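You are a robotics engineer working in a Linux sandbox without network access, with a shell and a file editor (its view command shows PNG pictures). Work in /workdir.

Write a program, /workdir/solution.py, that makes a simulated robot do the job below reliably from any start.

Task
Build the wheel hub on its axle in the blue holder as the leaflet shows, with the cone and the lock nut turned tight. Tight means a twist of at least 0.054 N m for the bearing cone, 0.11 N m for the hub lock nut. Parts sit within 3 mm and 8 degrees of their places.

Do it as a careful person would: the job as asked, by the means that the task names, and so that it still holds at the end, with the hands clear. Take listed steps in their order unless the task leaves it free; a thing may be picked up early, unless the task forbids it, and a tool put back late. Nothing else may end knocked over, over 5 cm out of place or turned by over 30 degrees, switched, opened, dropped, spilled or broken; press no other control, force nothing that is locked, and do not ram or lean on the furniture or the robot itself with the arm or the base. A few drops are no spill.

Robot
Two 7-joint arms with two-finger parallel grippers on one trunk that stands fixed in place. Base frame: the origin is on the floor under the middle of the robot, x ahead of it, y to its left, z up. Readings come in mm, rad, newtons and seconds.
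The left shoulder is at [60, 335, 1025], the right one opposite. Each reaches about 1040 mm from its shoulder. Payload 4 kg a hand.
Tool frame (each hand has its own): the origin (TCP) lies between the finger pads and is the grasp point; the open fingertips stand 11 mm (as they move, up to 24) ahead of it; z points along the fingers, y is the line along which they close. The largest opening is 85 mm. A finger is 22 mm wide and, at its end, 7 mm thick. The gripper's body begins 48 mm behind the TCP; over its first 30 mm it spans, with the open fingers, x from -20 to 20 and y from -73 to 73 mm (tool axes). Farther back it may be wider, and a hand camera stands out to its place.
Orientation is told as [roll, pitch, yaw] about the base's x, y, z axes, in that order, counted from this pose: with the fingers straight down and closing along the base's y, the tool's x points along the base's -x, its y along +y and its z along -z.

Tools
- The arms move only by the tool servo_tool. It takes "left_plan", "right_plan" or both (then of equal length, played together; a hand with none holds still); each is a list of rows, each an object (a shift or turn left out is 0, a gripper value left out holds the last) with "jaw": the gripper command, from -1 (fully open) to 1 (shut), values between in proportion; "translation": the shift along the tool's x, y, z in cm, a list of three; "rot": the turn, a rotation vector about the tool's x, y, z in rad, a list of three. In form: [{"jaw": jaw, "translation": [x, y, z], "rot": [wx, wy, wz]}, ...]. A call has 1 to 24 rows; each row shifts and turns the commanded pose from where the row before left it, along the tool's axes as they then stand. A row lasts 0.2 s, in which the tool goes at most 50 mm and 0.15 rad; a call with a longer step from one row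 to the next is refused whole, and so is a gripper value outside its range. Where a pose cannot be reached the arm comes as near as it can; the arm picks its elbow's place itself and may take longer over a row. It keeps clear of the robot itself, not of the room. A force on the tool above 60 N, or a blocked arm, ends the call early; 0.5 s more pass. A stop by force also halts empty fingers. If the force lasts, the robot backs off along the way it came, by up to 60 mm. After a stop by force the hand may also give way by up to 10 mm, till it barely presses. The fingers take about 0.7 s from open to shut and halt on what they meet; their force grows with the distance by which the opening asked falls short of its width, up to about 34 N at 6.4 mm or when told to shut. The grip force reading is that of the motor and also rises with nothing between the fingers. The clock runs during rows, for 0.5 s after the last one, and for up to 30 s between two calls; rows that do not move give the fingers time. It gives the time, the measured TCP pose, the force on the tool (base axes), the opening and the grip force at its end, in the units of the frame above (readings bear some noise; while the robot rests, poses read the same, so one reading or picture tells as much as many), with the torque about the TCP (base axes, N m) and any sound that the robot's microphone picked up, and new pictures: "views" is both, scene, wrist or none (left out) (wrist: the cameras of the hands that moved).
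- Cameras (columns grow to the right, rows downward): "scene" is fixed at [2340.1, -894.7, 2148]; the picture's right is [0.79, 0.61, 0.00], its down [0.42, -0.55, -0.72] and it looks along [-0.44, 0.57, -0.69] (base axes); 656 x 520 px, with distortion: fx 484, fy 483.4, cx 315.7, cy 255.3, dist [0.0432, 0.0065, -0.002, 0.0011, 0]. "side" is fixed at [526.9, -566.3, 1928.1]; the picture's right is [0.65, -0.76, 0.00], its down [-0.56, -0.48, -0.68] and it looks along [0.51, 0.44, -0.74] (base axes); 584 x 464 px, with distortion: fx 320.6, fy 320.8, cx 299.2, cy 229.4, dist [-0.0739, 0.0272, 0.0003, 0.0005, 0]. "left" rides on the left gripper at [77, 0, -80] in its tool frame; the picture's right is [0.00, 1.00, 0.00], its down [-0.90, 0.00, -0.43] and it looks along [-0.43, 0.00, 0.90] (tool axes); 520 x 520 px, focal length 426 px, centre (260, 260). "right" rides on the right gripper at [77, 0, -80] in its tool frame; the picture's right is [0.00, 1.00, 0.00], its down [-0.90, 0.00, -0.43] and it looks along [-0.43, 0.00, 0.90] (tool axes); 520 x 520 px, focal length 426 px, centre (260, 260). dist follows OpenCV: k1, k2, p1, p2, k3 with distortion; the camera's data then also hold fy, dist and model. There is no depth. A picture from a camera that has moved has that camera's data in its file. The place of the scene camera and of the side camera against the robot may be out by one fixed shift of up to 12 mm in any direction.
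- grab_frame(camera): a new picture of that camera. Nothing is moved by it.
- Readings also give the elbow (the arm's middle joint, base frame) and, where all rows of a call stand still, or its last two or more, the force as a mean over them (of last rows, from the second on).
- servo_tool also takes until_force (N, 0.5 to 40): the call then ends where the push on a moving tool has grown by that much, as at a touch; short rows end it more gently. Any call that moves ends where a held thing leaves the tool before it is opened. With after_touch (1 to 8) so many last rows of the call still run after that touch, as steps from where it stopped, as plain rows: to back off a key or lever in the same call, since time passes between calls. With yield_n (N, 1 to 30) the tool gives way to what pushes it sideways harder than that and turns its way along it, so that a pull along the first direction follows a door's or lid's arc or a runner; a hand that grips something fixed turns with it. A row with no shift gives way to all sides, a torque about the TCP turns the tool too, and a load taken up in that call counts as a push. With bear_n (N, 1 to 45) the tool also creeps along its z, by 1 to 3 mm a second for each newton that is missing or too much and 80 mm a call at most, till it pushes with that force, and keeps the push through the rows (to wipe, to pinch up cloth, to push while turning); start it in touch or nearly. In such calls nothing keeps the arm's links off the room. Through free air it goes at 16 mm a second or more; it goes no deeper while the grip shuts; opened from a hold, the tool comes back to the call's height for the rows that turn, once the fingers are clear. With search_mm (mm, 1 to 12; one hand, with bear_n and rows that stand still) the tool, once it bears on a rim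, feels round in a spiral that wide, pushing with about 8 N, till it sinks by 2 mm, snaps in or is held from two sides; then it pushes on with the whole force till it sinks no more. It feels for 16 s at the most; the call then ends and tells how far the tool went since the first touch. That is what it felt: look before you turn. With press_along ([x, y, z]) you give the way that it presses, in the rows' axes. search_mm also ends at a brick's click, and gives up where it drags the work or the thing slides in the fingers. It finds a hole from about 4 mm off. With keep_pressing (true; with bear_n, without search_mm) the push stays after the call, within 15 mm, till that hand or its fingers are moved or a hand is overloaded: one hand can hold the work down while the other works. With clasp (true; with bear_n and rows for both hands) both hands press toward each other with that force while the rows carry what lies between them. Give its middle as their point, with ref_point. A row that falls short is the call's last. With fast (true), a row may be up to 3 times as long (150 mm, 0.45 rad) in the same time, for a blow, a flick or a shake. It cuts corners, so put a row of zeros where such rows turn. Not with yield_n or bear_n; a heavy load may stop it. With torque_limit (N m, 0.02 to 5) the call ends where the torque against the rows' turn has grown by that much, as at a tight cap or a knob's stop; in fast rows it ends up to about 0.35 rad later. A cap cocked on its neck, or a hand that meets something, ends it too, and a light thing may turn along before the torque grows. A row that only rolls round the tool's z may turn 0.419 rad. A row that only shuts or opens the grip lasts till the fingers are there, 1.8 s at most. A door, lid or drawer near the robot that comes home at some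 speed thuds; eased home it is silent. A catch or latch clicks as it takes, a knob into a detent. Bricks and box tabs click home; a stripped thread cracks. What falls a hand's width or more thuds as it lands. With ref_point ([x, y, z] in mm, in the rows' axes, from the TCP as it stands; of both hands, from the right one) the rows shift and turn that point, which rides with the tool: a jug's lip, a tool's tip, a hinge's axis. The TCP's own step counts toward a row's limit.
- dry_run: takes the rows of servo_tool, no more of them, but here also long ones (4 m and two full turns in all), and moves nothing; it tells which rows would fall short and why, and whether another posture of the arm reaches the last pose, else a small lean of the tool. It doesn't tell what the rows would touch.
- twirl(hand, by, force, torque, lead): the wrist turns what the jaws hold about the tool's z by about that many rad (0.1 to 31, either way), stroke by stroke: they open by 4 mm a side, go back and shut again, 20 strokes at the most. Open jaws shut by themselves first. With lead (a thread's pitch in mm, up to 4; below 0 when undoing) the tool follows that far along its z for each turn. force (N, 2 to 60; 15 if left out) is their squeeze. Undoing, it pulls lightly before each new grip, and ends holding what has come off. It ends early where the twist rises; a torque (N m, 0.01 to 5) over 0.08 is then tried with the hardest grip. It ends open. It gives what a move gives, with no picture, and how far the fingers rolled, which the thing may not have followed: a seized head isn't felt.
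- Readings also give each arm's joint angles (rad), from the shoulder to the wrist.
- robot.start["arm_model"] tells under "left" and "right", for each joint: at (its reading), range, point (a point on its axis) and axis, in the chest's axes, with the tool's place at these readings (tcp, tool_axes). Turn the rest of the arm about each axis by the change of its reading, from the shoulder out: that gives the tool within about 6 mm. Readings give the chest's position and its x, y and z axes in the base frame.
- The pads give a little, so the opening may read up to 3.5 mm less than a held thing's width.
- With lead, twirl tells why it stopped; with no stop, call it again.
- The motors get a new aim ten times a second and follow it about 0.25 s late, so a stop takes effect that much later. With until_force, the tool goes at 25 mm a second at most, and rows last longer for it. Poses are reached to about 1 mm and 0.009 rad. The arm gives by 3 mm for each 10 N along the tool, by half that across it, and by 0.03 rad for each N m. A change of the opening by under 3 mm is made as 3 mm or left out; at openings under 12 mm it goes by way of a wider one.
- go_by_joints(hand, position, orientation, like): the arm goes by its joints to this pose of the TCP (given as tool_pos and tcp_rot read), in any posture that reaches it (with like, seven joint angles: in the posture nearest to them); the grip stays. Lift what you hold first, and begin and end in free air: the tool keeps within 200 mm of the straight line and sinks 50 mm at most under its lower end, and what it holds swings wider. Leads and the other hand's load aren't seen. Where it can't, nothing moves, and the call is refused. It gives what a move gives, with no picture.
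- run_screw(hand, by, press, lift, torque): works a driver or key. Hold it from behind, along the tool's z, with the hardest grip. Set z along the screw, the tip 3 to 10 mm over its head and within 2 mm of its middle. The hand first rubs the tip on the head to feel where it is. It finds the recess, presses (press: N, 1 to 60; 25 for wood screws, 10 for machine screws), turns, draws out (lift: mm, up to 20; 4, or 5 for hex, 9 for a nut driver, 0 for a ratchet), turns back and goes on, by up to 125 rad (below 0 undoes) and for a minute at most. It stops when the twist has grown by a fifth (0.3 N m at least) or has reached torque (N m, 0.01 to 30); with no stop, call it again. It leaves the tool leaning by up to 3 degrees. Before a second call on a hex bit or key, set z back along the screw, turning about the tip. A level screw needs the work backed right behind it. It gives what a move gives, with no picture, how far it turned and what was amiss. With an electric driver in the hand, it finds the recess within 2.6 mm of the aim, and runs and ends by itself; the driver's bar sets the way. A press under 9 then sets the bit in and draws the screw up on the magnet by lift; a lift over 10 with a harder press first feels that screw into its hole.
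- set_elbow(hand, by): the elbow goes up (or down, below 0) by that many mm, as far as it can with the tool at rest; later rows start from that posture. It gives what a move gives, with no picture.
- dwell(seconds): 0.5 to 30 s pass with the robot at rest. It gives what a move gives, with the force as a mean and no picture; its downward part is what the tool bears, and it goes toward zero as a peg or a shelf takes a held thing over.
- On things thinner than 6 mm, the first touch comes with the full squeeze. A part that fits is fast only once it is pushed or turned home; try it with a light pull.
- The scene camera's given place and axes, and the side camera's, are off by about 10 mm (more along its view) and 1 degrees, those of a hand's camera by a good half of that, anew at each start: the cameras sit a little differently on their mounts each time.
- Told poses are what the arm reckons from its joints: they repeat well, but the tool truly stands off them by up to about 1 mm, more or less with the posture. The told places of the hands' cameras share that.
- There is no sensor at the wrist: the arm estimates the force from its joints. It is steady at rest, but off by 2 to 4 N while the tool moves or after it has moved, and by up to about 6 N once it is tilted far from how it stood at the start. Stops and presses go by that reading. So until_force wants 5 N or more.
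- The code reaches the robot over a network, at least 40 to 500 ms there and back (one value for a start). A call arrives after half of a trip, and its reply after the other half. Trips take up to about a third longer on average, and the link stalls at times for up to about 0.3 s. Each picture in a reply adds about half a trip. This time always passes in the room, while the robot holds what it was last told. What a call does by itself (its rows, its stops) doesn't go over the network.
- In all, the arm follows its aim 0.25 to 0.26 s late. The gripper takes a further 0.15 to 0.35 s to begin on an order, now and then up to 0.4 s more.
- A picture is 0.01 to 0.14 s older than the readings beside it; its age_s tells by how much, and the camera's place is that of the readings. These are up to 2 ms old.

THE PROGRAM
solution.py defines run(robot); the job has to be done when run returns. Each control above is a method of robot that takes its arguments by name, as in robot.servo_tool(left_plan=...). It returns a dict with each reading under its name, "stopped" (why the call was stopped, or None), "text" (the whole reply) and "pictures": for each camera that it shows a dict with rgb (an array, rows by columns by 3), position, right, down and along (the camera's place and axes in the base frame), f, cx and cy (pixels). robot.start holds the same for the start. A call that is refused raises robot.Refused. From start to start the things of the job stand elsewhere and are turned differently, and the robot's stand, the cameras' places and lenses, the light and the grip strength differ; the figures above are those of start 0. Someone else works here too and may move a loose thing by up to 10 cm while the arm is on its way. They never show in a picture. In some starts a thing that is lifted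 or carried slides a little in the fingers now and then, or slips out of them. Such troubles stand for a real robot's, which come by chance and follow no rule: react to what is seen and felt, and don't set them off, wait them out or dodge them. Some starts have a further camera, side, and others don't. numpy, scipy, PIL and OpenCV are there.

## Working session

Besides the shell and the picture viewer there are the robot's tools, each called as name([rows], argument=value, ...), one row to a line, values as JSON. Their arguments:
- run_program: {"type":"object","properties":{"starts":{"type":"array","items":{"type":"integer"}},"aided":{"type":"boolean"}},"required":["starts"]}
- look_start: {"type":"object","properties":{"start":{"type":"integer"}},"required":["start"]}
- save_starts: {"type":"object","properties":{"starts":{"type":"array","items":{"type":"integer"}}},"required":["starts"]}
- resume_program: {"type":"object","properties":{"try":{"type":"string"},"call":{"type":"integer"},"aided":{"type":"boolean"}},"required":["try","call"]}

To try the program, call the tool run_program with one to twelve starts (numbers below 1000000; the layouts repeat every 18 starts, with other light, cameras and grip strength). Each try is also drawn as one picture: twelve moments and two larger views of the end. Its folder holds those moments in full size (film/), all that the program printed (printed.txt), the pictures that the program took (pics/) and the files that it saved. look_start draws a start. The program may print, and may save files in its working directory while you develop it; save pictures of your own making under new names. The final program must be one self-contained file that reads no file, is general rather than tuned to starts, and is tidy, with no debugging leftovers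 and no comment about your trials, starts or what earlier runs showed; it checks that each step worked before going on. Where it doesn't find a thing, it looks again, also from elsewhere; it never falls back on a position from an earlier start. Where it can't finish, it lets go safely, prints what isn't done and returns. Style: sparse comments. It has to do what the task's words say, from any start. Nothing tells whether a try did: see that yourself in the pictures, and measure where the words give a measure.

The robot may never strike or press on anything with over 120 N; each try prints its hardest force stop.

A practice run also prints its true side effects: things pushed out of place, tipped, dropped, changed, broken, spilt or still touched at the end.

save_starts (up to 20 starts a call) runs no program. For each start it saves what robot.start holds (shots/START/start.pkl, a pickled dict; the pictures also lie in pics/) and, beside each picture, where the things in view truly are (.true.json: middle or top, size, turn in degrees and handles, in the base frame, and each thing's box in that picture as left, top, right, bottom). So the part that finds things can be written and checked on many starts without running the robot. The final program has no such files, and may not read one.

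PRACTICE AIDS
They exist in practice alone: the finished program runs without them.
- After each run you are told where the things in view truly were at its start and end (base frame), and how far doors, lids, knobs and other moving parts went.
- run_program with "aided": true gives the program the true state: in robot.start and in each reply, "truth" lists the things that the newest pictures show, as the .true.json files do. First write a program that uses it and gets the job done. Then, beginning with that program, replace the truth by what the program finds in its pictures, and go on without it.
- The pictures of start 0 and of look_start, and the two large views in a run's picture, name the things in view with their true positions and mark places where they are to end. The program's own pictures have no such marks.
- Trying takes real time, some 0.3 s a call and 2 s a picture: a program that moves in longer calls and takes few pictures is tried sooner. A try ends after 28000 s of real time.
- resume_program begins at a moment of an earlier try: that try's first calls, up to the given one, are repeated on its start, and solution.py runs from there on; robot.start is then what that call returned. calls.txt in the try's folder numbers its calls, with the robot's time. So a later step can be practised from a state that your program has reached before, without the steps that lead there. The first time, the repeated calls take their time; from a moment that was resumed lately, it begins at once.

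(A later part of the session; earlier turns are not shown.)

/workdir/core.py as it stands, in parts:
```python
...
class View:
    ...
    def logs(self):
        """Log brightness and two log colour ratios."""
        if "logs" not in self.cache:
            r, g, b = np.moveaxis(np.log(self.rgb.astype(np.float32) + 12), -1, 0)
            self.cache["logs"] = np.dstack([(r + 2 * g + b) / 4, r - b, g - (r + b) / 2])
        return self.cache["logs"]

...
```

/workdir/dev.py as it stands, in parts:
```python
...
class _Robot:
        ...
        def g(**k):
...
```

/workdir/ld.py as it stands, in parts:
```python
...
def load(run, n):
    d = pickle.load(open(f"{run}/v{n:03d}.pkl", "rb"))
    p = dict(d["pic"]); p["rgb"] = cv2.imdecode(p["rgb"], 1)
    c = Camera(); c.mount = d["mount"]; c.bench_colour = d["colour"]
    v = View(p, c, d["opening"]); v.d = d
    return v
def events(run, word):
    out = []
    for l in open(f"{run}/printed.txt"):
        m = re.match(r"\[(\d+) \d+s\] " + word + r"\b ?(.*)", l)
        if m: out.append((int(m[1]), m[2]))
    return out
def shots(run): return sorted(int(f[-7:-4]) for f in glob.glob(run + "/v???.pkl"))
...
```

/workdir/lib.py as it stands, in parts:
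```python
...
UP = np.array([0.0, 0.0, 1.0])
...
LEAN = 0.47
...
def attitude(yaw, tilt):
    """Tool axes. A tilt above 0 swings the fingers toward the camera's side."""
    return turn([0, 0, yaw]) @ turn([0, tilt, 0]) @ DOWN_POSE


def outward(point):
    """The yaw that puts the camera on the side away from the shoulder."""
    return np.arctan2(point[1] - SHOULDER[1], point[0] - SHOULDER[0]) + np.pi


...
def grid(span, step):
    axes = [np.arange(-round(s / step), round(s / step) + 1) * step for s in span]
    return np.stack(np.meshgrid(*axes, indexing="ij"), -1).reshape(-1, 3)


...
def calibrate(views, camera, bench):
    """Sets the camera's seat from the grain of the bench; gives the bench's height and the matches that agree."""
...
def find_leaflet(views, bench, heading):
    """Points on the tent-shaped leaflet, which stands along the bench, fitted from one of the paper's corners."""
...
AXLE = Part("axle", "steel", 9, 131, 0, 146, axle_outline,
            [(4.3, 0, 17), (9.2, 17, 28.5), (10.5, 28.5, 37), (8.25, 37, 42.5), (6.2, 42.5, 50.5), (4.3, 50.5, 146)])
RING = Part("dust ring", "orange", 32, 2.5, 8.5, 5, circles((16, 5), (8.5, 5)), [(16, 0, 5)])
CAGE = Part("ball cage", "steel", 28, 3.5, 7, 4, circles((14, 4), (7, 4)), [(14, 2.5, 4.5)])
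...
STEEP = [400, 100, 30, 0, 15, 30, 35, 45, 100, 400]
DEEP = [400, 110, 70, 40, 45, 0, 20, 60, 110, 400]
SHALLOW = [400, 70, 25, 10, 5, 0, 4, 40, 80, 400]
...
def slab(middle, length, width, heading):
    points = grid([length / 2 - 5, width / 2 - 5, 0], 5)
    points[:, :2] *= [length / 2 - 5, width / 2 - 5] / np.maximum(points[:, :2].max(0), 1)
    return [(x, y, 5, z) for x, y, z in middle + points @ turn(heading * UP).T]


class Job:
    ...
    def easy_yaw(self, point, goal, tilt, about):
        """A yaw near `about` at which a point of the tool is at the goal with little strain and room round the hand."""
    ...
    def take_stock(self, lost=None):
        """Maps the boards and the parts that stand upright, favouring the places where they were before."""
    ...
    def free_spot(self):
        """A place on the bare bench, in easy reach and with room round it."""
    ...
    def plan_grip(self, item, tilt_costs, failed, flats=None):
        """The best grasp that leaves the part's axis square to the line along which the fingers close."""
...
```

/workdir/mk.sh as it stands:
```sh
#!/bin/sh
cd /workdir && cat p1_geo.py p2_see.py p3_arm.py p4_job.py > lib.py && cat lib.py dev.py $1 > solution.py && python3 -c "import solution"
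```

```bash
cd /workdir && python3 - <<'E'
s=open('p1_geo.py').read()
s=s.replace("np.arange(-round(s / step), round(s / step) + 1) * step for s in span","np.arange(-round(s / step), round(s / step) + 1.0) * step for s in span")
open('p1_geo.py','w').write(s)
E
./mk.sh && python3 -m pyflakes lib.py 2>&1 | grep -v debug | head; python3 -c "import pyflakes" ; cat > t1.py <<'E'
# offline smoke test of the planning code on saved pictures
from ld import *
import time, pickle, sys
lib.debug = lambda *a: print(*a) if a[0]!="cand" else None
run="runs/026_start%s"%sys.argv[1]
vs=[load(run,n) for n in shots(run)]
class R:
    start=pickle.load(open("shots/%d/start.pkl"%(int(sys.argv[1])%18),"rb"))
j=Job(R())
j.above=vs[-4:]; cam=j.camera
for v in vs: v.camera=cam
j.bench,a=calibrate(vs,cam,750.); print(j.bench,a)
pixels = np.vstack([v.logs[::4, ::4].reshape(-1, 3) for v in j.above])
cam.bench_colour = np.median(pixels[pixels[:, 1] > 0.15], axis=0)
h=events(run,"holder")[0][1]; j.holder=np.array([float(x) for x in h[1:h.index("]")].split()]); j.heading=np.radians(float(h[h.index("]")+1:].split()[1]))
self=j
self.fixed = [(x, y, 9, z + 12) for x, y, z in find_leaflet(vs, self.bench, self.heading)]
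self.fixed += slab(self.holder + 10 * UP, 110, 70, self.heading) + [(*self.holder[:2], 19, self.bench + 49)]
t=time.time(); j.take_stock(); print(time.time()-t)
for i in j.loose:
    t=time.time(); g=j.plan_grip(i, STEEP if i.part is AXLE else DEEP if i.part in (RING,CAGE) else SHALLOW, []); print(i.part.name, round(g.cost), round(g.yaw-outward(i.middle),2), g.tilt, (i.middle+(i.part.grip-i.part.height/2)*g.axis-g.pos)@attitude(g.yaw,g.tilt), round(time.time()-t,2))
t=time.time(); print(j.free_spot(), time.time()-t)
print(j.easy_yaw(np.zeros(3), j.holder+173*UP, LEAN, outward(j.holder))-outward(j.holder))
E
python3 t1.py 7; python3 t1.py 5
```

```text
python3.13: No module named pyflakes
750.5272730127559 1278
stock [('axle', [368.0, 425.0, 834.0]), ('dust ring', [568.0, 237.0, 770.0]), ('dust ring', [533.0, 273.0, 770.0]), ('ball cage', [569.0, 308.0, 771.0]), ('ball cage', [605.0, 272.0, 770.0]), ('hub shell', [523.0, 577.0, 784.0]), ('bearing cone', [640.0, 489.0, 762.0]), ('brass spacer', [604.0, 202.0, 770.0]), ('lock nut', [639.0, 237.0, 772.0])]
5.487399339675903
axle 0 0.0 0 [ 0.   0.  11.7] 0.04
dust ring 4 -1.31 0.47 [-3.  -0.  17.8] 0.06
dust ring 3 -1.44 0.47 [-3.   0.  17.8] 0.06
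ball cage 3 -1.44 0.47 [-3.   -0.   18.03] 0.06
ball cage 3 -1.57 0.47 [-3.    0.   18.03] 0.06
hub shell 2 1.18 0.47 [-3.   -0.    7.89] 0.07
bearing cone 1 -0.52 0.47 [-3.   -0.   18.43] 0.04
brass spacer 1 -0.65 0.47 [-3.   0.  18.6] 0.05
lock nut 1 -0.65 0.47 [-3.   -0.   18.61] 0.05
[650.28 589.97 750.45] 0.1564784049987793
-0.5
749.8737061980812 1677
stock [('axle', [701.0, 211.0, 823.0]), ('dust ring', [692.0, -116.0, 769.0]), ('dust ring', [675.0, -69.0, 770.0]), ('ball cage', [739.0, -99.0, 771.0]), ('ball cage', [722.0, -52.0, 771.0]), ('hub shell', [566.0, 131.0, 784.0]), ('bearing cone', [698.0, 80.0, 770.0]), ('brass spacer', [710.0, -163.0, 771.0]), ('lock nut', [756.0, -146.0, 772.0])]
5.599647760391235
axle 0 0.0 0 [ 0.   0.  11.7] 0.04
dust ring 3 0.13 0.47 [-3.  -0.  17.8] 0.05
dust ring 2 0.0 0.47 [-3.   0.  17.8] 0.05
ball cage 0 0.13 0.47 [-3.   -0.   18.03] 0.05
ball cage 0 0.0 0.47 [-3.    0.   18.03] 0.05
hub shell 1 -0.65 0.47 [-3.    0.    7.89] 0.05
bearing cone 21 0.13 0 [-7.    0.   18.43] 0.16
brass spacer 0 0.0 0.47 [-3.  -0.  18.6] 0.05
lock nut 0 0.0 0.47 [-3.   -0.   18.61] 0.05
[574.95 261.02 749.71] 0.14997124671936035
0.0Traceback (most recent call last):
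  File "<string>", line 1, in <module>
    import pyflakes
ModuleNotFoundError: No module named 'pyflakes'
```

run_program(starts=[7,13,5,14], aided=true)

```text
start 7: the program ran to its end; ended at 1102 s after 368 calls; force stops 0; side effects: none; picture: runs/027_start7/film.png
truly, at the start (base frame, mm): hub axle middle [367.0, 426.0, 833.0], turned -33.0 degrees; dust ring middle [532.0, 274.0, 770.0], turned -45.0 degrees; ball cage middle [568.0, 309.0, 771.0], turned -45.0 degrees; hub shell middle [522.0, 578.0, 783.0], turned 141.0 degrees; dust ring middle [567.0, 238.0, 770.0], turned -45.0 degrees; bearing cone middle [639.0, 490.0, 761.0], turned -99.0 degrees; axle block middle [367.0, 426.0, 764.0], turned -33.0 degrees; leaflet middle [298.0, 761.0, 883.0], turned -46.0 degrees; hub parts board middle [603.0, 273.0, 762.0], turned -45.0 degrees
truly, at the end (base frame, mm): hub axle middle [484.0, 456.0, 850.0], turned -50.0 degrees; dust ring middle [485.0, 455.0, 883.0], turned 2.0 degrees; hub shell middle [485.0, 455.0, 850.0], turned 4.0 degrees; brass spacer middle [484.0, 455.0, 897.0], turned -8.0 degrees; bearing cone middle [484.0, 456.0, 883.0], turned -102.0 degrees; hub lock nut middle [484.0, 456.0, 903.0], turned -138.0 degrees; axle block middle [367.0, 426.0, 764.0], turned -33.0 degrees; leaflet middle [298.0, 761.0, 883.0], turned -46.0 degrees; hub parts board middle [604.0, 272.0, 762.0], turned -45.0 degrees
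r [0.66 0.46 2.57] 122.573 False
[297 762s]    T dust ring [485.0, 457.0, 817.0] 9.0 0 [814.0, 819.0]
[297 762s]    T brass spacer [485.0, 456.0, 897.0] -6.0 0 [894.0, 899.0]
[299 765s] change 0.914
[299 765s] tip [  0.5    0.7  143.95] 0.573
[299 765s] seen brass spacer [ 0.01  0.02 -0.5 ] 0.501
[304 775s] cand lock nut [638.78 236.68 768.22] 0.615 0.615 2
[304 775s] close lock nut [638.78 236.53 771.77] True
[304 775s] grip 1.924 0.962 0.47 [0. 0. 1.] [-3.    0.   18.61]
[310 790s] down [ 0.16 -0.23 -0.52] None
[314 799s]    T hub lock nut [448.0, 464.0, 948.0] -103.0 1 [944.0, 952.0]
[314 799s]    T hub parts board [604.0, 272.0, 762.0] -45.0 0 [750.0, 774.0]
[314 799s] hold lock nut 0.395 0.0 [ 0.33 -0.79  0.91] 16.8
[320 812s] lower [ 0.13 -0.24 -0.59] 135.409 False
[321 814s] lower [0.57 1.03 3.93] 129.435 False
[326 823s]    T hub axle [484.0, 456.0, 850.0] -49.0 0 [777.0, 923.0]
[326 823s]    T dust ring [484.0, 455.0, 883.0] 3.0 1 [880.0, 886.0]
[326 823s]    T hub shell [484.0, 455.0, 850.0] 7.0 1 [816.0, 883.0]
[326 823s]    T dust ring [484.0, 456.0, 816.0] 9.0 0 [814.0, 819.0]
[326 823s]    T brass spacer [484.0, 455.0, 897.0] -6.0 0 [894.0, 899.0]
[326 823s]    T bearing cone [484.0, 456.0, 883.0] -101.0 0 [872.0, 894.0]
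[326 823s]    T hub lock nut [484.0, 456.0, 909.0] -103.0 0 [905.0, 913.0]
[328 827s] change 0.675
[328 827s] tip [ -0.35   0.   144.65] 0.438
[328 827s] seen lock nut [-0.01 -0.15 -1.  ] 0.337
[336 866s] twirl [-0.07  1.46 -1.98] -3.133 29.2 None 6.283
[342 905s] twirl [ 1.43  1.46 -0.68] -3.13 29.2 None 6.283
[344 938s] twirl [ 0.03  1.46 -1.38] -3.133 30.0 None 6.283
[349 977s] twirl [ 0.53  1.46 -0.38] -3.138 29.2 None 6.283
[351 1010s] twirl [ 0.03  1.26 -0.78] -3.142 26.5 None 6.283
[353 1043s] twirl [ 0.63  1.56 -0.78] -3.142 26.5 None 6.283
[358 1073s] twirl [-0.17 -0.64 -0.08] -1.009 26.5 the twist at the wrist rose to the torque asked for 0.75
[361 1088s] twirl [0.73 0.66 0.22] -1.143 26.5 the twist at the wrist rose to the torque asked for 0.035
[365 1095s]    T dust ring [485.0, 455.0, 883.0] 2.0 1 [880.0, 886.0]
[365 1095s]    T hub shell [485.0, 455.0, 850.0] 4.0 1 [816.0, 883.0]
[365 1095s]    T hub lock nut [484.0, 456.0, 903.0] -138.0 0 [899.0, 907.0]
[367 1099s] tip [  0.35   0.7  144.8 ] 0.456
[367 1099s] seen lock nut [-0.34 -0.33 -0.8 ] 0.372
The hub is built, with the cone and the lock nut tight.
[368 1102s] END 1380.75 [-2.02 -0.18 -1.5   1.35 -0.85  0.25 -1.69] [0.99 1.07 1.13 2.27 0.34 1.19 1.73] 644

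start 13: the program ran to its end; ended at 1001 s after 378 calls; force stops 0; side effects: none; picture: runs/027_start13/film.png
truly, at the start (base frame, mm): hub axle middle [306.0, 482.0, 833.0], turned -45.0 degrees; dust ring middle [586.0, 333.0, 770.0], turned -23.0 degrees; ball cage middle [606.0, 379.0, 771.0], turned -23.0 degrees; hub shell middle [477.0, 564.0, 783.0], turned 105.0 degrees; ball cage middle [652.0, 359.0, 771.0], turned -23.0 degrees; dust ring middle [633.0, 313.0, 770.0], turned -23.0 degrees; brass spacer middle [679.0, 294.0, 770.0], turned -23.0 degrees; bearing cone middle [451.0, 363.0, 761.0], turned -57.0 degrees; hub lock nut middle [698.0, 340.0, 772.0], turned -23.0 degrees; axle block middle [306.0, 482.0, 764.0], turned -45.0 degrees; leaflet middle [283.0, 810.0, 883.0], turned -41.0 degrees
truly, at the end (base frame, mm): hub axle middle [485.0, 456.0, 850.0], turned -50.0 degrees; dust ring middle [485.0, 457.0, 883.0], turned -94.0 degrees; hub shell middle [485.0, 458.0, 850.0], turned -63.0 degrees; brass spacer middle [485.0, 457.0, 897.0], turned 5.0 degrees; bearing cone middle [485.0, 456.0, 883.0], turned 29.0 degrees; hub lock nut middle [485.0, 456.0, 903.0], turned -20.0 degrees; axle block middle [306.0, 482.0, 764.0], turned -45.0 degrees; leaflet middle [283.0, 810.0, 883.0], turned -41.0 degrees; hub parts board middle [652.0, 361.0, 762.0], turned -23.0 degrees
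] grip 1.047 -0.524 0.47 [0. 0. 1.] [-3.  -0.  18.6]
[289 658s] down [0.16 0.22 1.07] None
[293 666s]    T brass spacer [444.0, 466.0, 951.0] 2.0 0 [948.0, 953.0]
[293 666s] hold brass spacer 0.754 0.0 [-3.18  0.87  1.61] 17.3
[299 676s] lower [ 0.53 -0.3  -1.1 ] 134.895 False
[300 679s] lower [0.6  0.47 4.51] 124.507 False
[305 687s]    T hub shell [485.0, 458.0, 850.0] -56.0 0 [816.0, 883.0]
[305 687s]    T brass spacer [484.0, 456.0, 897.0] 4.0 0 [894.0, 899.0]
[307 690s] change 0.861
[307 690s] tip [  1.05   0.7  144.1 ] 0.591
[307 690s] seen brass spacer [ 0.33  0.17 -0.2 ] 0.514
[312 698s] cand lock nut [697.7  342.4  766.89] 0.672 0.66 2
[312 698s] close lock nut [697.55 342.4  771.19] True
[312 698s] grip 1.844 -0.922 0.47 [0. 0. 1.] [-3.   -0.   18.61]
[319 709s] down [ 0.48 -0.84  0.06] None
[323 717s]    T hub lock nut [446.0, 466.0, 948.0] 18.0 1 [944.0, 952.0]
[323 717s] hold lock nut 0.518 -0.04 [-0.98  1.09  0.2 ] 16.7
[329 727s] lower [0.32 0.26 0.99] 136.987 False
[330 730s] lower [0.   0.24 1.68] 127.176 False
[335 738s]    T hub shell [485.0, 458.0, 850.0] -56.0 1 [816.0, 883.0]
[335 738s]    T dust ring [486.0, 457.0, 816.0] 6.0 0 [814.0, 819.0]
[335 738s]    T brass spacer [485.0, 457.0, 897.0] 8.0 0 [894.0, 899.0]
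[335 738s]    T bearing cone [485.0, 457.0, 883.0] 30.0 0 [872.0, 894.0]
[335 738s]    T hub lock nut [485.0, 457.0, 909.0] 18.0 0 [905.0, 913.0]
[337 740s] change 0.747
[337 740s] tip [  1.35   1.55 145.55] 0.474
[337 740s] seen lock nut [-0.11 -0.46  0.1 ] 0.366
[342 771s] twirl [-0.35 -1.22 -0.3 ] -3.138 29.2 None 6.283
[348 809s] twirl [ 0.25 -1.02 -0.5 ] -3.134 29.2 None 6.283
[354 846s] twirl [ 0.05  0.78 -0.3 ] -3.139 29.2 None 6.283
[356 879s] twirl [-0.45 -1.02 -1.2 ] -3.141 29.7 None 6.283
[358 911s] twirl [-0.95 -1.22 -0.7 ] -3.136 29.2 None 6.283
[361 945s] twirl [-0.55 -1.02  0.4 ] -3.134 26.5 None 6.283
[365 972s] twirl [-0.25 -0.72 -0.6 ] -1.012 26.5 the twist at the wrist rose to the torque asked for 0.75
[371 990s] twirl [ 0.05 -0.22  0.5 ] -1.178 26.5 the twist at the wrist rose to the torque asked for 0.035
[375 997s]    T dust ring [485.0, 457.0, 883.0] -94.0 0 [880.0, 886.0]
[375 997s]    T hub lock nut [485.0, 456.0, 903.0] -20.0 0 [899.0, 907.0]
[377 999s] tip [  1.05   0.85 144.3 ] 0.494
[377 999s] seen lock nut [ 0.03  0.02 -0.3 ] 0.401
The hub is built, with the cone and the lock nut tight.
[378 1001s] END 1494.519 [-2.02 -0.18 -1.63  1.11 -0.58  0.16 -2.3 ] [0.86 1.08 0.55 2.51 1.11 1.42 1.37] 642

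start 5: the program ran to its end; ended at 1176 s after 395 calls; force stops 0; side effects: none; picture: runs/027_start5/film.png
truly, at the start (base frame, mm): hub axle middle [700.0, 214.0, 833.0], turned -112.0 degrees; dust ring middle [676.0, -70.0, 770.0], turned -70.0 degrees; ball cage middle [723.0, -53.0, 771.0], turned -70.0 degrees; hub shell middle [566.0, 130.0, 783.0], turned 164.0 degrees; ball cage middle [740.0, -100.0, 771.0], turned -70.0 degrees; dust ring middle [692.0, -117.0, 770.0], turned -70.0 degrees; brass spacer middle [709.0, -164.0, 770.0], turned -70.0 degrees; bearing cone middle [698.0, 79.0, 771.0], turned 30.0 degrees; hub lock nut middle [756.0, -148.0, 772.0], turned -70.0 degrees
truly, at the end (base frame, mm): hub axle middle [665.0, 80.0, 850.0], turned -155.0 degrees; dust ring middle [665.0, 80.0, 883.0], turned -79.0 degrees; hub shell middle [665.0, 81.0, 850.0], turned -170.0 degrees; brass spacer middle [665.0, 80.0, 897.0], turned -69.0 degrees; bearing cone middle [665.0, 80.0, 883.0], turned 47.0 degrees; hub lock nut middle [665.0, 80.0, 903.0], turned -83.0 degrees; axle block middle [700.0, 214.0, 764.0], turned -112.0 degrees; hub parts board middle [740.0, -100.0, 762.0], turned -70.0 degrees
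16 807s] hold brass spacer 0.782 0.0 [ 0.6   0.13 -0.3 ] 17.7
[319 815s] lower [-0.45  0.23  0.41] 136.405 False
[320 819s] lower [-0.13 -1.1   1.82] 121.824 False
[325 828s]    T brass spacer [664.0, 80.0, 897.0] -66.0 0 [894.0, 899.0]
[327 831s] change 0.915
[327 831s] tip [  0.15  -0.35 144.1 ] 0.647
[327 831s] seen brass spacer [ 0.15 -0.01  0.05] 0.56
[334 845s] lies lock nut 2.06 [ 756.06 -146.72  772.59] [0.04 0.04 1.  ]
[334 845s] close lock nut [ 756.21 -146.72  771.79] True
[334 845s] grip 0.191 -0.095 0.47 [0. 0. 1.] [-3.   -0.   18.61]
[338 855s] down [ 0.59  0.11 -0.64] None
[342 864s]    T hub lock nut [627.0, 97.0, 949.0] -52.0 0 [945.0, 953.0]
[342 864s] hold lock nut 0.49 0.0 [ 0.01 -0.02  3.95] 16.8
[348 877s] lower [-0.05 -0.36 -1.27] 134.733 False
[349 879s] lower [ 1.54 -0.95  5.56] 131.061 False
[350 885s] wiggle [  2.26  -1.68 130.99] None
[352 889s] SHORT [-1.5  0.5 -5.9] 0.004 -0.009 [ 0.36  0.58 -0.04  1.47  0.03  0.63 -0.01]
[355 894s]    T dust ring [665.0, 80.0, 883.0] -72.0 1 [880.0, 886.0]
[355 894s]    T hub lock nut [664.0, 80.0, 909.0] -52.0 0 [905.0, 913.0]
[357 897s] change 0.853
[357 897s] tip [  0.85  -1.   143.5 ] 0.534
[357 897s] seen lock nut [-0.33  0.32 -2.45] 0.374
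[362 939s] twirl [-1.03 -0.27 -1.49] -0.006 26.0 None 6.283
[368 979s] twirl [-1.43  0.33 -1.19] -0.004 26.0 None 6.283
[370 1013s] twirl [-1.03 -0.77 -0.89] -0.003 26.0 None 6.283
[372 1047s] twirl [-0.43 -0.27 -0.79] -0.001 26.0 None 6.283
[378 1087s] twirl [-0.93 -0.97 -0.89] 0.002 26.0 None 6.283
[384 1135s] twirl [-1.03  0.23 -0.19] 0.002 26.4 None 6.283
[386 1149s] twirl [ 0.47  0.13 -0.59] -0.437 26.4 the twist at the wrist rose to the torque asked for 0.297
[388 1162s] twirl [-0.03 -0.37  0.51] -0.551 26.4 the twist at the wrist rose to the torque asked for 0.035
[392 1170s]    T ball cage [665.0, 80.0, 876.0] -80.0 0 [873.0, 880.0]
[392 1170s]    T ball cage [665.0, 80.0, 823.0] -58.0 0 [820.0, 827.0]
[392 1170s]    T dust ring [665.0, 80.0, 816.0] -70.0 0 [814.0, 819.0]
[392 1170s]    T brass spacer [665.0, 80.0, 897.0] -69.0 0 [894.0, 899.0]
[392 1170s]    T bearing cone [665.0, 80.0, 883.0] 47.0 0 [872.0, 894.0]
[392 1170s]    T hub lock nut [665.0, 80.0, 903.0] -83.0 0 [899.0, 907.0]
[394 1173s] tip [  0.9  -0.5 145.6] 0.513
[394 1173s] seen lock nut [-0.13  0.14  0.65] 0.431
The hub is built, with the cone and the lock nut tight.
[395 1176s] END 1537.887 [-0.56  0.32 -0.71  0.5  -0.3   0.12 -0.82] [1.09 1.23 0.78 2.25 0.5  1.55 1.2 ] 643

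start 14: the program ran to its end; ended at 1086 s after 440 calls; force stops 0; side effects: none; picture: runs/027_start14/film.png
truly, at the start (base frame, mm): hub axle middle [338.0, 460.0, 833.0], turned -31.0 degrees; dust ring middle [492.0, 359.0, 770.0], turned -69.0 degrees; ball cage middle [538.0, 376.0, 771.0], turned -69.0 degrees; hub shell middle [551.0, 601.0, 783.0], turned 5.0 degrees; ball cage middle [556.0, 330.0, 771.0], turned -69.0 degrees; dust ring middle [509.0, 312.0, 770.0], turned -69.0 degrees; brass spacer middle [527.0, 265.0, 770.0], turned -69.0 degrees; bearing cone middle [458.0, 455.0, 771.0], turned -171.0 degrees; hub lock nut middle [574.0, 283.0, 772.0], turned -69.0 degrees; axle block middle [338.0, 460.0, 764.0], turned -31.0 degrees; hub parts board middle [556.0, 330.0, 762.0], turned -69.0 degrees
truly, at the end (base frame, mm): hub axle middle [450.0, 492.0, 850.0], turned -51.0 degrees; dust ring middle [450.0, 492.0, 883.0], turned -127.0 degrees; hub shell middle [450.0, 492.0, 850.0], turned -16.0 degrees; brass spacer middle [450.0, 492.0, 897.0], turned -21.0 degrees; bearing cone middle [450.0, 492.0, 883.0], turned 125.0 degrees; hub lock nut middle [450.0, 492.0, 903.0], turned -65.0 degrees; axle block middle [338.0, 460.0, 764.0], turned -31.0 degrees; hub parts board middle [556.0, 330.0, 762.0], turned -69.0 degrees
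.0 0 [872.0, 894.0]
[335 719s] tip [  0.85   1.05 145.15] 0.508
[335 719s] seen bearing cone [0.17 0.88 0.6 ] 0.431
[342 729s] lies brass spacer 2.254 [528.24 264.52 771.26] [-0.04  0.05  1.  ]
[342 729s] close brass spacer [528.09 264.87 770.05] True
[342 729s] grip 1.571 -0.785 0.47 [0. 0. 1.] [-3.  -0.  18.6]
[349 740s] down [0.43 0.11 1.01] None
[353 748s]    T brass spacer [409.0, 496.0, 948.0] -22.0 0 [945.0, 950.0]
[353 748s] hold brass spacer 0.784 0.0 [-1.32  0.32  2.6 ] 17.2
[359 758s] lower [ 0.43 -0.42 -0.39] 135.614 False
[360 762s] lower [0.61 0.21 5.32] 125.321 True
[365 769s]    T brass spacer [450.0, 492.0, 897.0] -23.0 0 [894.0, 899.0]
[367 771s] change 0.961
[367 771s] tip [  0.85   1.2  145.  ] 0.626
[367 771s] seen brass spacer [0.47 0.73 0.5 ] 0.549
[374 782s] lies lock nut 1.978 [575.07 282.26 772.78] [-0.01  0.01  1.  ]
[374 782s] close lock nut [575.07 282.26 771.55] True
[374 782s] grip 2.925 -0.599 0.47 [0. 0. 1.] [-3.   -0.   18.61]
[379 791s] down [ 0.33  0.23 -0.5 ] None
[383 799s]    T hub lock nut [408.0, 496.0, 948.0] -36.0 1 [944.0, 952.0]
[383 799s] hold lock nut 0.513 0.0 [-2.86  0.49  0.37] 16.8
[388 808s] lower [ 0.54 -0.32 -1.37] 134.629 False
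[389 810s] lower [0.14 0.09 2.23] 127.73 False
[394 817s]    T hub lock nut [450.0, 492.0, 909.0] -36.0 0 [905.0, 913.0]
[396 820s] change 0.799
[396 820s] tip [  1.2    1.05 144.65] 0.515
[396 820s] seen lock nut [-0.32  0.18  0.1 ] 0.388
[401 852s] twirl [ 0.24  0.6  -1.06] -3.133 29.0 None 6.283
[406 889s] twirl [-0.86  0.8  -0.56] -3.13 29.7 None 6.283
[412 927s] twirl [-1.86  0.4  -0.16] -3.135 29.7 None 6.283
[414 960s] twirl [-0.16  1.7  -0.76] -3.131 29.7 None 6.283
[420 998s] twirl [-0.86  0.6  -0.16] -3.135 30.4 None 6.283
[424 1034s] twirl [-0.06 -0.   -0.76] -3.136 29.7 None 6.283
[426 1050s] twirl [ 0.24  0.8  -0.36] -2.899 26.4 the twist at the wrist rose to the torque asked for 0.681
[432 1068s] twirl [-0.06  0.7  -0.16] -3.127 27.7 the twist at the wrist rose to the torque asked for 0.035
[437 1081s]    T ball cage [450.0, 491.0, 876.0] -131.0 0 [873.0, 880.0]
[437 1081s]    T hub shell [450.0, 492.0, 850.0] -16.0 0 [817.0, 883.0]
[437 1081s]    T hub lock nut [450.0, 492.0, 903.0] -65.0 0 [899.0, 907.0]
[439 1084s] tip [  1.55   1.2  144.05] 0.562
[439 1084s] seen lock nut [-0.31  0.18 -0.05] 0.394
The hub is built, with the cone and the lock nut tight.
[440 1086s] END 1458.755 [-1.54 -0.53 -0.7   1.71 -1.12  0.15 -1.41] [1.21 0.75 0.94 2.47 0.37 1.09 2.24] 642
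```

```bash
cd /workdir && cp p4_job.py old/p4_v27.py && cp p2_see.py old/p2_v27.py && cp p3_arm.py old/p3_v27.py && for s in 14; do grep -v "   T \|cand\|twirl" runs/027_start$s/printed.txt | cut -c1-170 | head -120; done; grep -h "SHORT\|STOP\|SLIP\|UNWIND\|REFUSED\|missed\|search\|TEXT" runs/027_start{5,7,13}/printed.txt | cut -c1-200
```

```text
[17 29s] holder [450.64 491.11 749.55] 0.6 134.902 [ 2.85 -1.06 12.07  0.01  0.01 -0.01] 2703
[17 29s] stock [('axle', [340.0, 460.0, 834.0]), ('dust ring', [511.0, 312.0, 769.0]), ('dust ring', [493.0, 357.0, 767.0]), ('ball cage', [557.0, 329.0, 770.0]), ('ball 
[22 44s] bore [450.03 490.51 749.55] 0.532
[32 60s] close bearing cone [459.29 454.21 770.55] True
[32 60s] grip 12.594 1.047 0 [0. 0. 1.] [ 7.   -0.   18.43]
[36 67s] down [ 0.33  0.3  -0.18] None
[41 76s] hold bearing cone 0.523 0.0 [ 0.62 -0.14  0.9 ] 21.1
[43 78s] hold bearing cone 0.546 0.0 [0.62 0.5  1.3 ] 21.1
[43 78s] aside bearing cone [414.54 621.31 787.5 ] -0.002 -0.002
[44 84s] lower [-0.11  0.92  4.8 ] -25.385 True
[53 98s] lies axle 1.436 [340.03 459.69 831.04] [-0.   -0.01  1.  ]
[53 98s] close axle [340.03 459.34 832.55] True
[53 98s] grip 0.0 0.0 0 [0. 0. 1.] [ 0.   0.  11.7]
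[60 113s] down [-0.03  0.36  0.15] None
[64 119s] hold axle 0.449 0.0 [-0.41  0.28  0.15] 8.2
[69 128s] lower [-0.77 -0.01 -0.55] 6.453 False
[70 130s] lower [0.53 0.79 6.05] 3.053 True
[73 135s] lower [0.38 0.35 6.05] 3.053 True
[76 140s] lower [-0.16 -0.09  6.15] 3.153 True
[79 145s] lower [ 0.22 -0.04  6.25] 3.253 True
[82 150s] lower [0.14 0.24 5.95] 2.955 True
[85 155s] lower [0.02 0.35 5.96] 2.956 True
[88 160s] lower [ 0.2  -0.41  5.85] 2.853 True
[91 165s] lower [ 0.31 -0.11  5.95] 2.954 True
[94 169s] lower [-0.34 -0.56  6.06] 3.059 True
[103 183s] change 0.749
[103 183s] tip [  0.35   0.35 144.65] 0.63
[103 183s] seen axle [ 0.36  0.51 -1.5 ] 0.535
[110 195s] lies dust ring 2.255 [510.77 310.8  771.84] [-0.04 -0.    1.  ]
[110 195s] close dust ring [510.77 310.95 770.05] True
[110 195s] grip 2.094 1.047 0.47 [0. 0. 1.] [-3.   0.  17.8]
[117 206s] down [0.07 0.17 0.62] None
[121 215s] hold dust ring 0.754 0.0 [-0.13 -0.33  0.2 ] 31.7
[124 222s] lower [ 0.39  0.22 -0.08] 135.924 False
[125 226s] lower [ 0.32  0.66 -0.08] 48.924 False
[126 230s] lower [-0.11 -0.63  2.53] 37.034 False
[134 241s] change 1.22
[134 241s] tip [  0.35   0.15 145.1 ] 0.623
[134 241s] seen dust ring [ 0.16  0.   -1.6 ] 0.716
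[142 253s] lies ball cage 1.856 [557.18 329.14 770.68] [0.02 0.02 1.  ]
[142 253s] close ball cage [557.18 329.29 771.05] True
[142 253s] grip 1.571 -0.785 0.47 [0. 0. 1.] [-3.    0.   18.03]
[149 264s] down [-0.34 -0.22 -0.28] None
[153 272s] hold ball cage 0.589 0.0 [-0.52  0.04 -0.6 ] 27.7
[159 282s] lower [ 0.28 -0.06 -0.49] 135.515 False
[160 286s] lower [-0.21  0.13  0.11] 59.115 False
[161 290s] lower [0.36 0.53 2.12] 46.625 False
[169 301s] change 0.94
[169 301s] tip [  0.     0.15 145.15] 0.613
[169 301s] seen ball cage [0.15 0.5  0.5 ] 0.525
[176 310s] lies hub shell 1.507 [552.23 601.28 784.12] [ 0.01 -0.01  1.  ]
[176 310s] close hub shell [552.23 601.13 782.55] True
[176 310s] grip 1.047 -0.524 0.47 [0. 0. 1.] [-3.   -0.    7.89]
[183 324s] down [ 0.07 -0.06  0.36] None
[188 333s] hold hub shell 0.288 0.0 [-0.4  -0.06 -0.3 ] 55.1
[194 347s] lower [ 0.12 -0.09 -0.2 ] 131.801 False
[195 352s] lower [ 1.52 -0.69  0.4 ] 52.101 False
[196 355s] lower [0.68 0.68 1.2 ] 38.402 True
[204 366s] change 0.585
[204 366s] tip [  0.85   0.7  145.15] 0.551
[204 366s] seen hub shell [-0.13  0.52  0.75] 0.505
[211 378s] lies ball cage 1.901 [539.82 375.26 770.85] [-0.01 -0.06  1.  ]
[211 378s] close ball cage [539.97 375.26 771.05] True
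[211 378s] grip 1.571 0.785 0.47 [0. 0. 1.] [-3.   -0.   18.03]
[218 389s] down [ 0.27  0.23 -0.98] None
[223 398s] hold ball cage 0.563 0.0 [-0.58 -0.23 -0.8 ] 28.1
[229 409s] lower [-0.06 -0.37 -0.39] 135.605 False
[230 410s] lower [ 0.78  0.54 -0.69] 121.805 False
[231 413s] lower [0.78 0.78 3.02] 111.023 False
[238 423s] change 0.822
[238 423s] tip [  1.05   0.55 145.1 ] 0.527
[238 423s] seen ball cage [-0.47  0.17  0.2 ] 0.426
[245 435s] lies dust ring 2.234 [493.17 357.36 771.65] [ 0.05  0.02 -1.  ]
[245 435s] close dust ring [492.82 357.36 770.05] True
[245 435s] grip 1.571 0.785 0.47 [0. 0. 1.] [-3.   0.  17.8]
[252 446s] down [-0.51  1.04  0.22] None
[257 456s] hold dust ring 0.754 -0.04 [ 0.56  0.44 -0.02] 32.0
[261 463s] lower [-0.59  0.07  0.1 ] 136.105 False
[262 465s] lower [-0.32  0.06 -0.1 ] 123.405 False
[263 468s] lower [-0.06  0.74  3.23] 112.23 False
[270 478s] change 1.377
[270 478s] tip [  0.7    0.65 145.1 ] 0.617
[270 478s] seen dust ring [-0.33  0.02  0.2 ] 0.666
[275 486s] SHORT [-0.57 -1.02 -3.86] 0.003 -0.006 [-1.11  0.33  0.1   1.84 -0.6   0.94  1.66]
[278 488s] lies bearing cone 1.866 [418.92 625.04 761.07] [-0.01  0.    1.  ]
[278 488s] close bearing cone [418.92 625.19 760.55] True
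[278 488s] grip 1.571 -0.785 0.47 [0. 0. 1.] [-3.    0.   18.43]
[285 500s] down [ 0.02 -0.39 -0.34] None
[290 508s] hold bearing cone 0.513 0.0 [-0.74 -0.26  1.15] 21.1
[293 515s] lower [-0.02  0.37 -0.43] 135.569 False
[294 517s] lower [-0.35  0.03  0.37] 111.369 False
[295 520s] lower [0.61 0.35 4.47] 100.968 True
[302 530s] change 1.031
[302 530s] tip [  0.85   0.85 145.85] 0.499
[302 530s] seen bearing cone [0.57 0.37 1.15] 0.404
[335 719s] tip [  0.85   1.05 145.15] 0.508
[335 719s] seen bearing cone [0.17 0.88 0.6 ] 0.431
[342 729s] lies brass spacer 2.254 [528.24 264.52 771.26] [-0.04  0.05  1.  ]
[342 729s] close brass spacer [528.09 264.87 770.05] True
[342 729s] grip 1.571 -0.785 0.47 [0. 0. 1.] [-3.  -0.  18.6]
[349 740s] down [0.43 0.11 1.01] None
[353 748s] hold brass spacer 0.784 0.0 [-1.32  0.32  2.6 ] 17.2
[359 758s] lower [ 0.43 -0.42 -0.39] 135.614 False
[360 762s] lower [0.61 0.21 5.32] 125.321 True
[367 771s] change 0.961
[367 771s] tip [  0.85   1.2  145.  ] 0.626
[367 771s] seen brass spacer [0.47 0.73 0.5 ] 0.549
[374 782s] lies lock nut 1.978 [575.07 282.26 772.78] [-0.01  0.01  1.  ]
[374 782s] close lock nut [575.07 282.26 771.55] True
[374 782s] grip 2.925 -0.599 0.47 [0. 0. 1.] [-3.   -0.   18.61]
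[379 791s] down [ 0.33  0.23 -0.5 ] None
[383 799s] hold lock nut 0.513 0.0 [-2.86  0.49  0.37] 16.8
[388 808s] lower [ 0.54 -0.32 -1.37] 134.629 False
[389 810s] lower [0.14 0.09 2.23] 127.73 False
[396 820s] change 0.799
[396 820s] tip [  1.2    1.05 144.65] 0.515
[396 820s] seen lock nut [-0.32  0.18  0.1 ] 0.388
[439 1084s] tip [  1.55   1.2  144.05] 0.562
[439 1084s] seen lock nut [-0.31  0.18 -0.05] 0.394
The hub is built, with the cone and the lock nut tight.
[352 889s] SHORT [-1.5  0.5 -5.9] 0.004 -0.009 [ 0.36  0.58 -0.04  1.47  0.03  0.63 -0.01]
```

View /workdir/runs/027_start14/film.png

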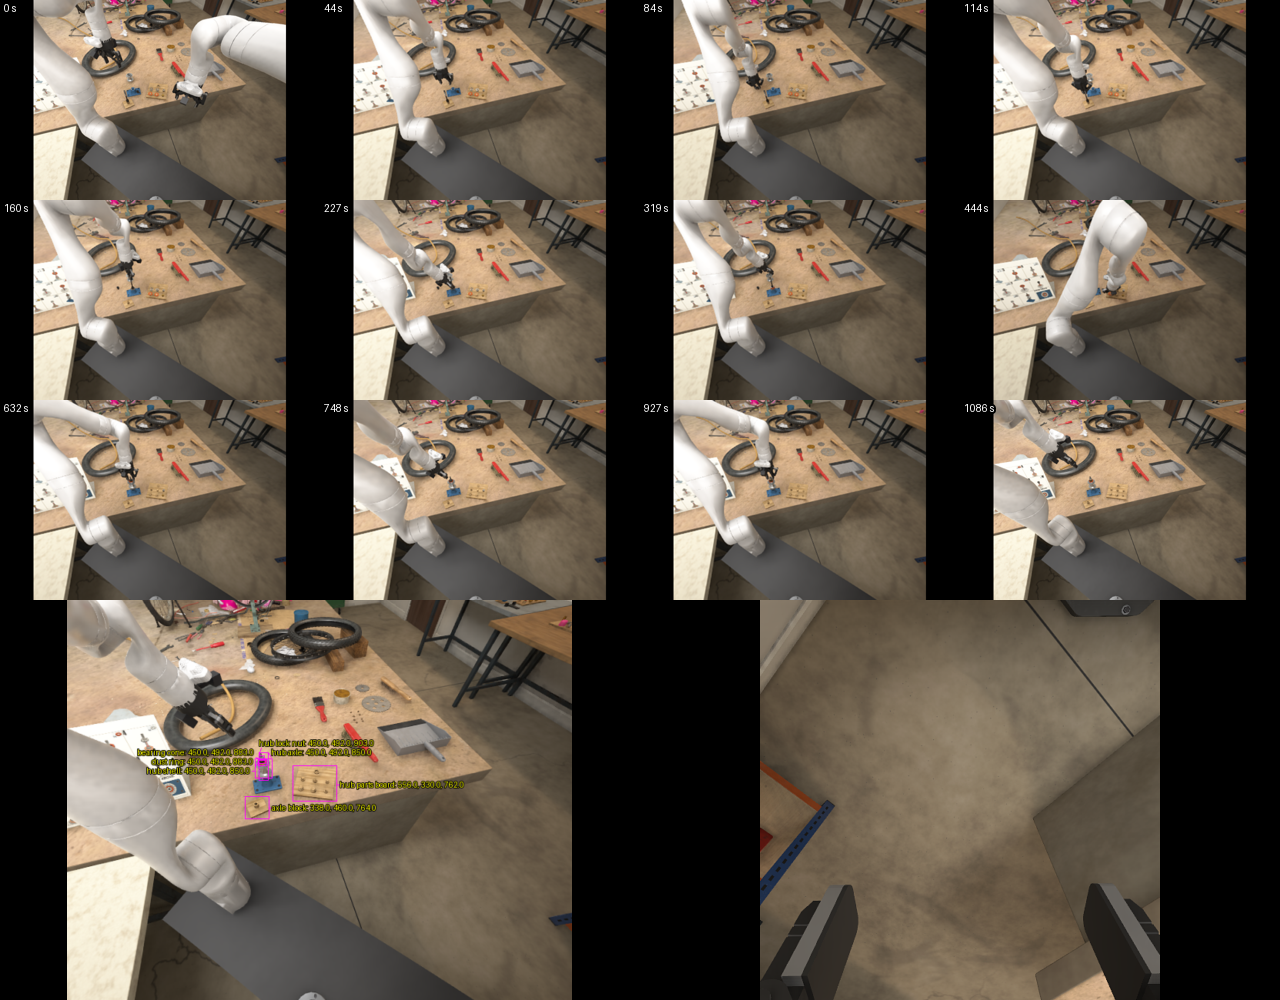

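```bash
cd /workdir && for r in runs/023_* runs/024_* runs/027_*; do echo -n "$r: "; awk '/hold axle/{f=1; printf "%s | ", $0} f&&/lower/{printf "%s %s; ", $(NF-1), $NF} /seen axle/{if(f){print $0; exit}}' $r/printed.txt | cut -c1-230; echo; done | grep -v '^$'; grep -n "def sink_axle" -A14 old/p4_v24.py
```

```text
runs/023_start1: [37 72s] hold axle 0.515 0.03 [-3.53 -2.74 -3.98] 8.8 | 7.154 None; -3.346 None; 132.65 None; 50.05 None; 36.65 None; 134.951 None; 54.651 None; tool got; 130.74 None; 50.341 None; tool got; 134.422 None; 122.822 None; 108.728 Non
runs/023_start12: [34 71s] hold axle 0.455 0.0 [ 1.23 -0.42 -0.6 ] 8.9 | 6.698 None; -0.497 None; 135.799 None; 49.085 None; 36.413 None; 134.899 None; 54.899 None; 43.807 None; 132.498 None; 50.898 None; 40.005 None; 135.307 None; 123.407 None; 10
runs/023_start16: [37 62s] hold axle 0.44 0.0 [-0.26  0.22 -0.9 ] 8.8 | 6.701 None; -1.0 None; 135.092 None; 50.307 None; 36.107 None; 134.654 None; 53.847 None; tool got; 129.651 None; 52.451 None; 40.153 None; 135.303 None; 121.403 None; 109.303 
runs/023_start5: [35 73s] hold axle 0.458 0.0 [-0.88 -0.28 -1.7 ] 8.3 | 6.702 None; -1.498 None; 135.951 None; 47.451 None; 36.263 None; 136.164 None; 54.364 None; tool got; 
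runs/024_start100: [39 64s] hold axle 0.478 0.03 [-2.48  0.48 -3.57] 8.8 | 7.111 False; -3.089 False; [51 88s] seen axle [ 0.5  -0.36 -0.9 ] 0.496
runs/024_start101: [43 71s] hold axle 0.46 0.015 [-2.11  3.59 -4.37] 8.8 | 6.806 False; -2.894 False; [57 96s] seen axle [ 1.07 -0.88 -0.8 ] 0.524
runs/024_start102: [43 90s] hold axle 0.474 0.0 [ 0.56 -0.03 -2.1 ] 8.8 | 6.802 False; -2.4 False; [54 115s] seen axle [ 0.    0.51 -1.5 ] 0.533
runs/024_start103: 
runs/024_start105: [39 70s] hold axle 0.544 0.045 [-4.1  -4.23 -6.91] 8.7 | 7.852 False; -3.15 False; [53 98s] seen axle [ 0.57  0.36 -1.6 ] 0.54
runs/024_start107: [39 70s] hold axle 0.507 0.0 [-0.21  0.14 -0.4 ] 9.0 | 6.201 False; -0.097 False; [53 100s] seen axle [ 0.   -0.15 -0.6 ] 0.526
runs/024_start108: [43 80s] hold axle 0.41 0.0 [-0.65  0.75 -0.6 ] 8.8 | 6.805 False; -1.197 False; [54 103s] seen axle [ 0.87  0.36 -0.8 ] 0.522
runs/024_start110: [43 83s] hold axle 0.469 0.0 [ 1.25 -0.65 -0.3 ] 8.7 | 6.599 False; -0.102 False; [55 110s] seen axle [ 0.21 -0.21  0.7 ] 0.508
runs/024_start112: [43 79s] hold axle 0.435 0.0 [ 0.8  -0.89  0.81] 8.6 | 7.003 False; 1.002 False; [54 102s] seen axle [ 0.15 -0.51 -2.1 ] 0.494
runs/024_start114: [39 70s] hold axle 0.452 0.0 [-0.51 -0.34 -0.35] 8.8 | 6.654 False; -0.246 False; [51 95s] seen axle [ 0.87  0.15 -2.45] 0.507
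runs/024_start14: [92 175s] hold axle 0.454 0.015 [-1.85 -0.34 -1.57] 8.2 | 6.751 False; -1.453 False; [106 201s] seen axle [0.36 1.02 0.4 ] 0.538
runs/024_start5: 
runs/027_start13: [40 73s] hold axle 0.418 0.0 [ 0.22 -0.27  0.3 ] 8.9 | 6.701 False; 0.3 True; [54 97s] seen axle [ 0.88  1.07 -0.75] 0.531
runs/027_start14: [64 119s] hold axle 0.449 0.0 [-0.41  0.28  0.15] 8.2 | 6.453 False; 3.053 True; 3.053 True; 3.153 True; 3.253 True; 2.955 True; 2.956 True; 2.853 True; 2.954 True; 3.059 True; [103 183s] seen axle [ 0.36  0.51 -1.5 ] 0.535
runs/027_start5: [68 144s] hold axle 0.441 0.0 [-1.21  0.32 -2.46] 8.3 | 6.646 False; -2.654 False; [79 167s] seen axle [ 0.56 -0.15  0.5 ] 0.504
runs/027_start7: [43 92s] hold axle 0.36 0.02 [-3.19  0.01 -3.47] 8.8 | 6.592 False; -3.003 False; [55 117s] seen axle [ 0.41  0.36 -0.55] 0.491
352:    def sink_axle(self):
353-        """Lowers the axle into the bore, turning it to and fro till its nut goes between the jaws."""
354-        arm = self.arm
355-        for twist in (0.16, 0.16, -0.48, -0.16, -0.16, -0.16, -0.16, -0.16, 0):
356-            if self.lower(self.base - 3 * UP) < 5.5:
357-                break
358-            arm.move(arm.aim + 3 * UP, step=3)
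359-            axes = attitude(arm.yaw + twist, arm.tilt)
360-            arm.move(arm.aim + (arm.aim_axes - axes) @ self.foot, arm.yaw + twist)
361-            self.check_hold()
362-
363-    def slide_down(self, release):
364-        if self.arm.tilt < 0.35:
365-            release = max(release, 90 - self.held.grip)
366-        goal = self.on_axis(release)
```

```bash
cd /workdir && grep -n "axle" runs/027_start14/printed.txt | head -20; sed -n 64,100p runs/027_start14/calls.txt | cut -c1-200; grep -h "axle" runs/024_start14/printed.txt | head -12
```

```text
2:[17 29s] cand axle [339.94 459.71 760.75] 0.494 0.237 2
16:[17 29s] stock [('axle', [340.0, 460.0, 834.0]), ('dust ring', [511.0, 312.0, 769.0]), ('dust ring', [493.0, 357.0, 767.0]), ('ball cage', [557.0, 329.0, 770.0]), ('ball cage', [540.0, 376.0, 771.0]), ('hub shell', [553.0, 601.0, 783.0]), ('bearing cone', [459.0, 454.0, 771.0]), ('brass spacer', [528.0, 265.0, 769.0]), ('lock nut', [575.0, 282.0, 771.0])]
29:[53 98s] lies axle 1.436 [340.03 459.69 831.04] [-0.   -0.01  1.  ]
30:[53 98s] close axle [340.03 459.34 832.55] True
33:[64 119s]    T hub axle [410.0, 484.0, 888.0] -45.0 0 [815.0, 961.0]
34:[64 119s] hold axle 0.449 0.0 [-0.41  0.28  0.15] 8.2
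45:[101 180s]    T hub axle [449.0, 491.0, 850.0] -48.0 0 [777.0, 923.0]
48:[103 183s] seen axle [ 0.36  0.51 -1.5 ] 0.535
84:[202 364s]    T hub axle [450.0, 491.0, 850.0] -45.0 0 [777.0, 923.0]
138:[333 716s]    T hub axle [450.0, 492.0, 850.0] -50.0 0 [777.0, 923.0]
64 118.7 s grab_frame
65 121.9 s servo_tool
66 123.1 s servo_tool
67 124.3 s servo_tool
68 125.5 s servo_tool
69 128.3 s servo_tool
70 130.4 s servo_tool
71 131.6 s servo_tool
72 133.0 s servo_tool
73 135.3 s servo_tool
74 136.5 s servo_tool
75 137.9 s servo_tool
76 140.1 s servo_tool
77 141.3 s servo_tool
78 143.1 s servo_tool
79 145.4 s servo_tool
80 146.6 s servo_tool
81 148.0 s servo_tool
82 150.3 s servo_tool
83 151.5 s servo_tool
84 152.9 s servo_tool
85 154.9 s servo_tool
86 156.2 s servo_tool
87 157.6 s servo_tool
88 159.9 s servo_tool
89 161.1 s servo_tool
90 162.6 s servo_tool
91 164.6 s servo_tool
92 165.8 s servo_tool
93 167.2 s servo_tool
94 169.2 s servo_tool
95 170.4 s servo_tool
96 171.6 s servo_tool
97 173.2 s servo_tool
98 174.8 s servo_tool
99 177.0 s servo_tool
100 180.2 s servo_tool
[17 29s] cand axle [340.16 459.6  761.74] 0.503 0.222 2
[17 29s] stock {'axle': [[340.0, 460.0, 762.0]], 'dust ring': [[510.0, 312.0, 766.0], [493.0, 358.0, 764.0]], 'ball cage': [[557.0, 329.0, 766.0], [540.0, 376.0, 766.0]], 'hub shell': [[553.0, 601.0, 750.0]], 'bearing cone': [[459.0, 454.0, 760.0]], 'brass spacer': [[528.0, 265.0, 765.0]], 'lock nut': [[575.0, 282.0, 766.0]]}
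[56 102s] cand axle [339.76 459.77 761.09] 0.469 0.172 2
[56 102s] stock {'axle': [[340.0, 460.0, 761.0]], 'dust ring': [[511.0, 312.0, 765.0], [493.0, 359.0, 766.0]], 'ball cage': [[540.0, 376.0, 766.0], [558.0, 329.0, 765.0]], 'hub shell': [[553.0, 601.0, 750.0]], 'bearing cone': [[481.0, 476.0, 760.0]], 'brass spacer': [[529.0, 265.0, 765.0]], 'lock nut': [[575.0, 282.0, 766.0]]}
[82 155s] cand axle [339.86 459.42 759.89] 0.544 0.237 2
[82 155s] close axle [339.76 459.77 761.09] [339.51 459.27 759.29]
[92 175s]    T hub axle [410.0, 484.0, 887.0] -45.0 0 [814.0, 960.0]
[92 175s] hold axle 0.454 0.015 [-1.85 -0.34 -1.57] 8.2
[104 198s]    T hub axle [449.0, 492.0, 850.0] -45.0 0 [777.0, 923.0]
[106 201s] seen axle [0.36 1.02 0.4 ] 0.538
[283 557s]    T hub axle [449.0, 491.0, 850.0] -45.0 0 [777.0, 923.0]
[340 804s]    T hub axle [450.0, 492.0, 850.0] -48.0 0 [777.0, 923.0]
```

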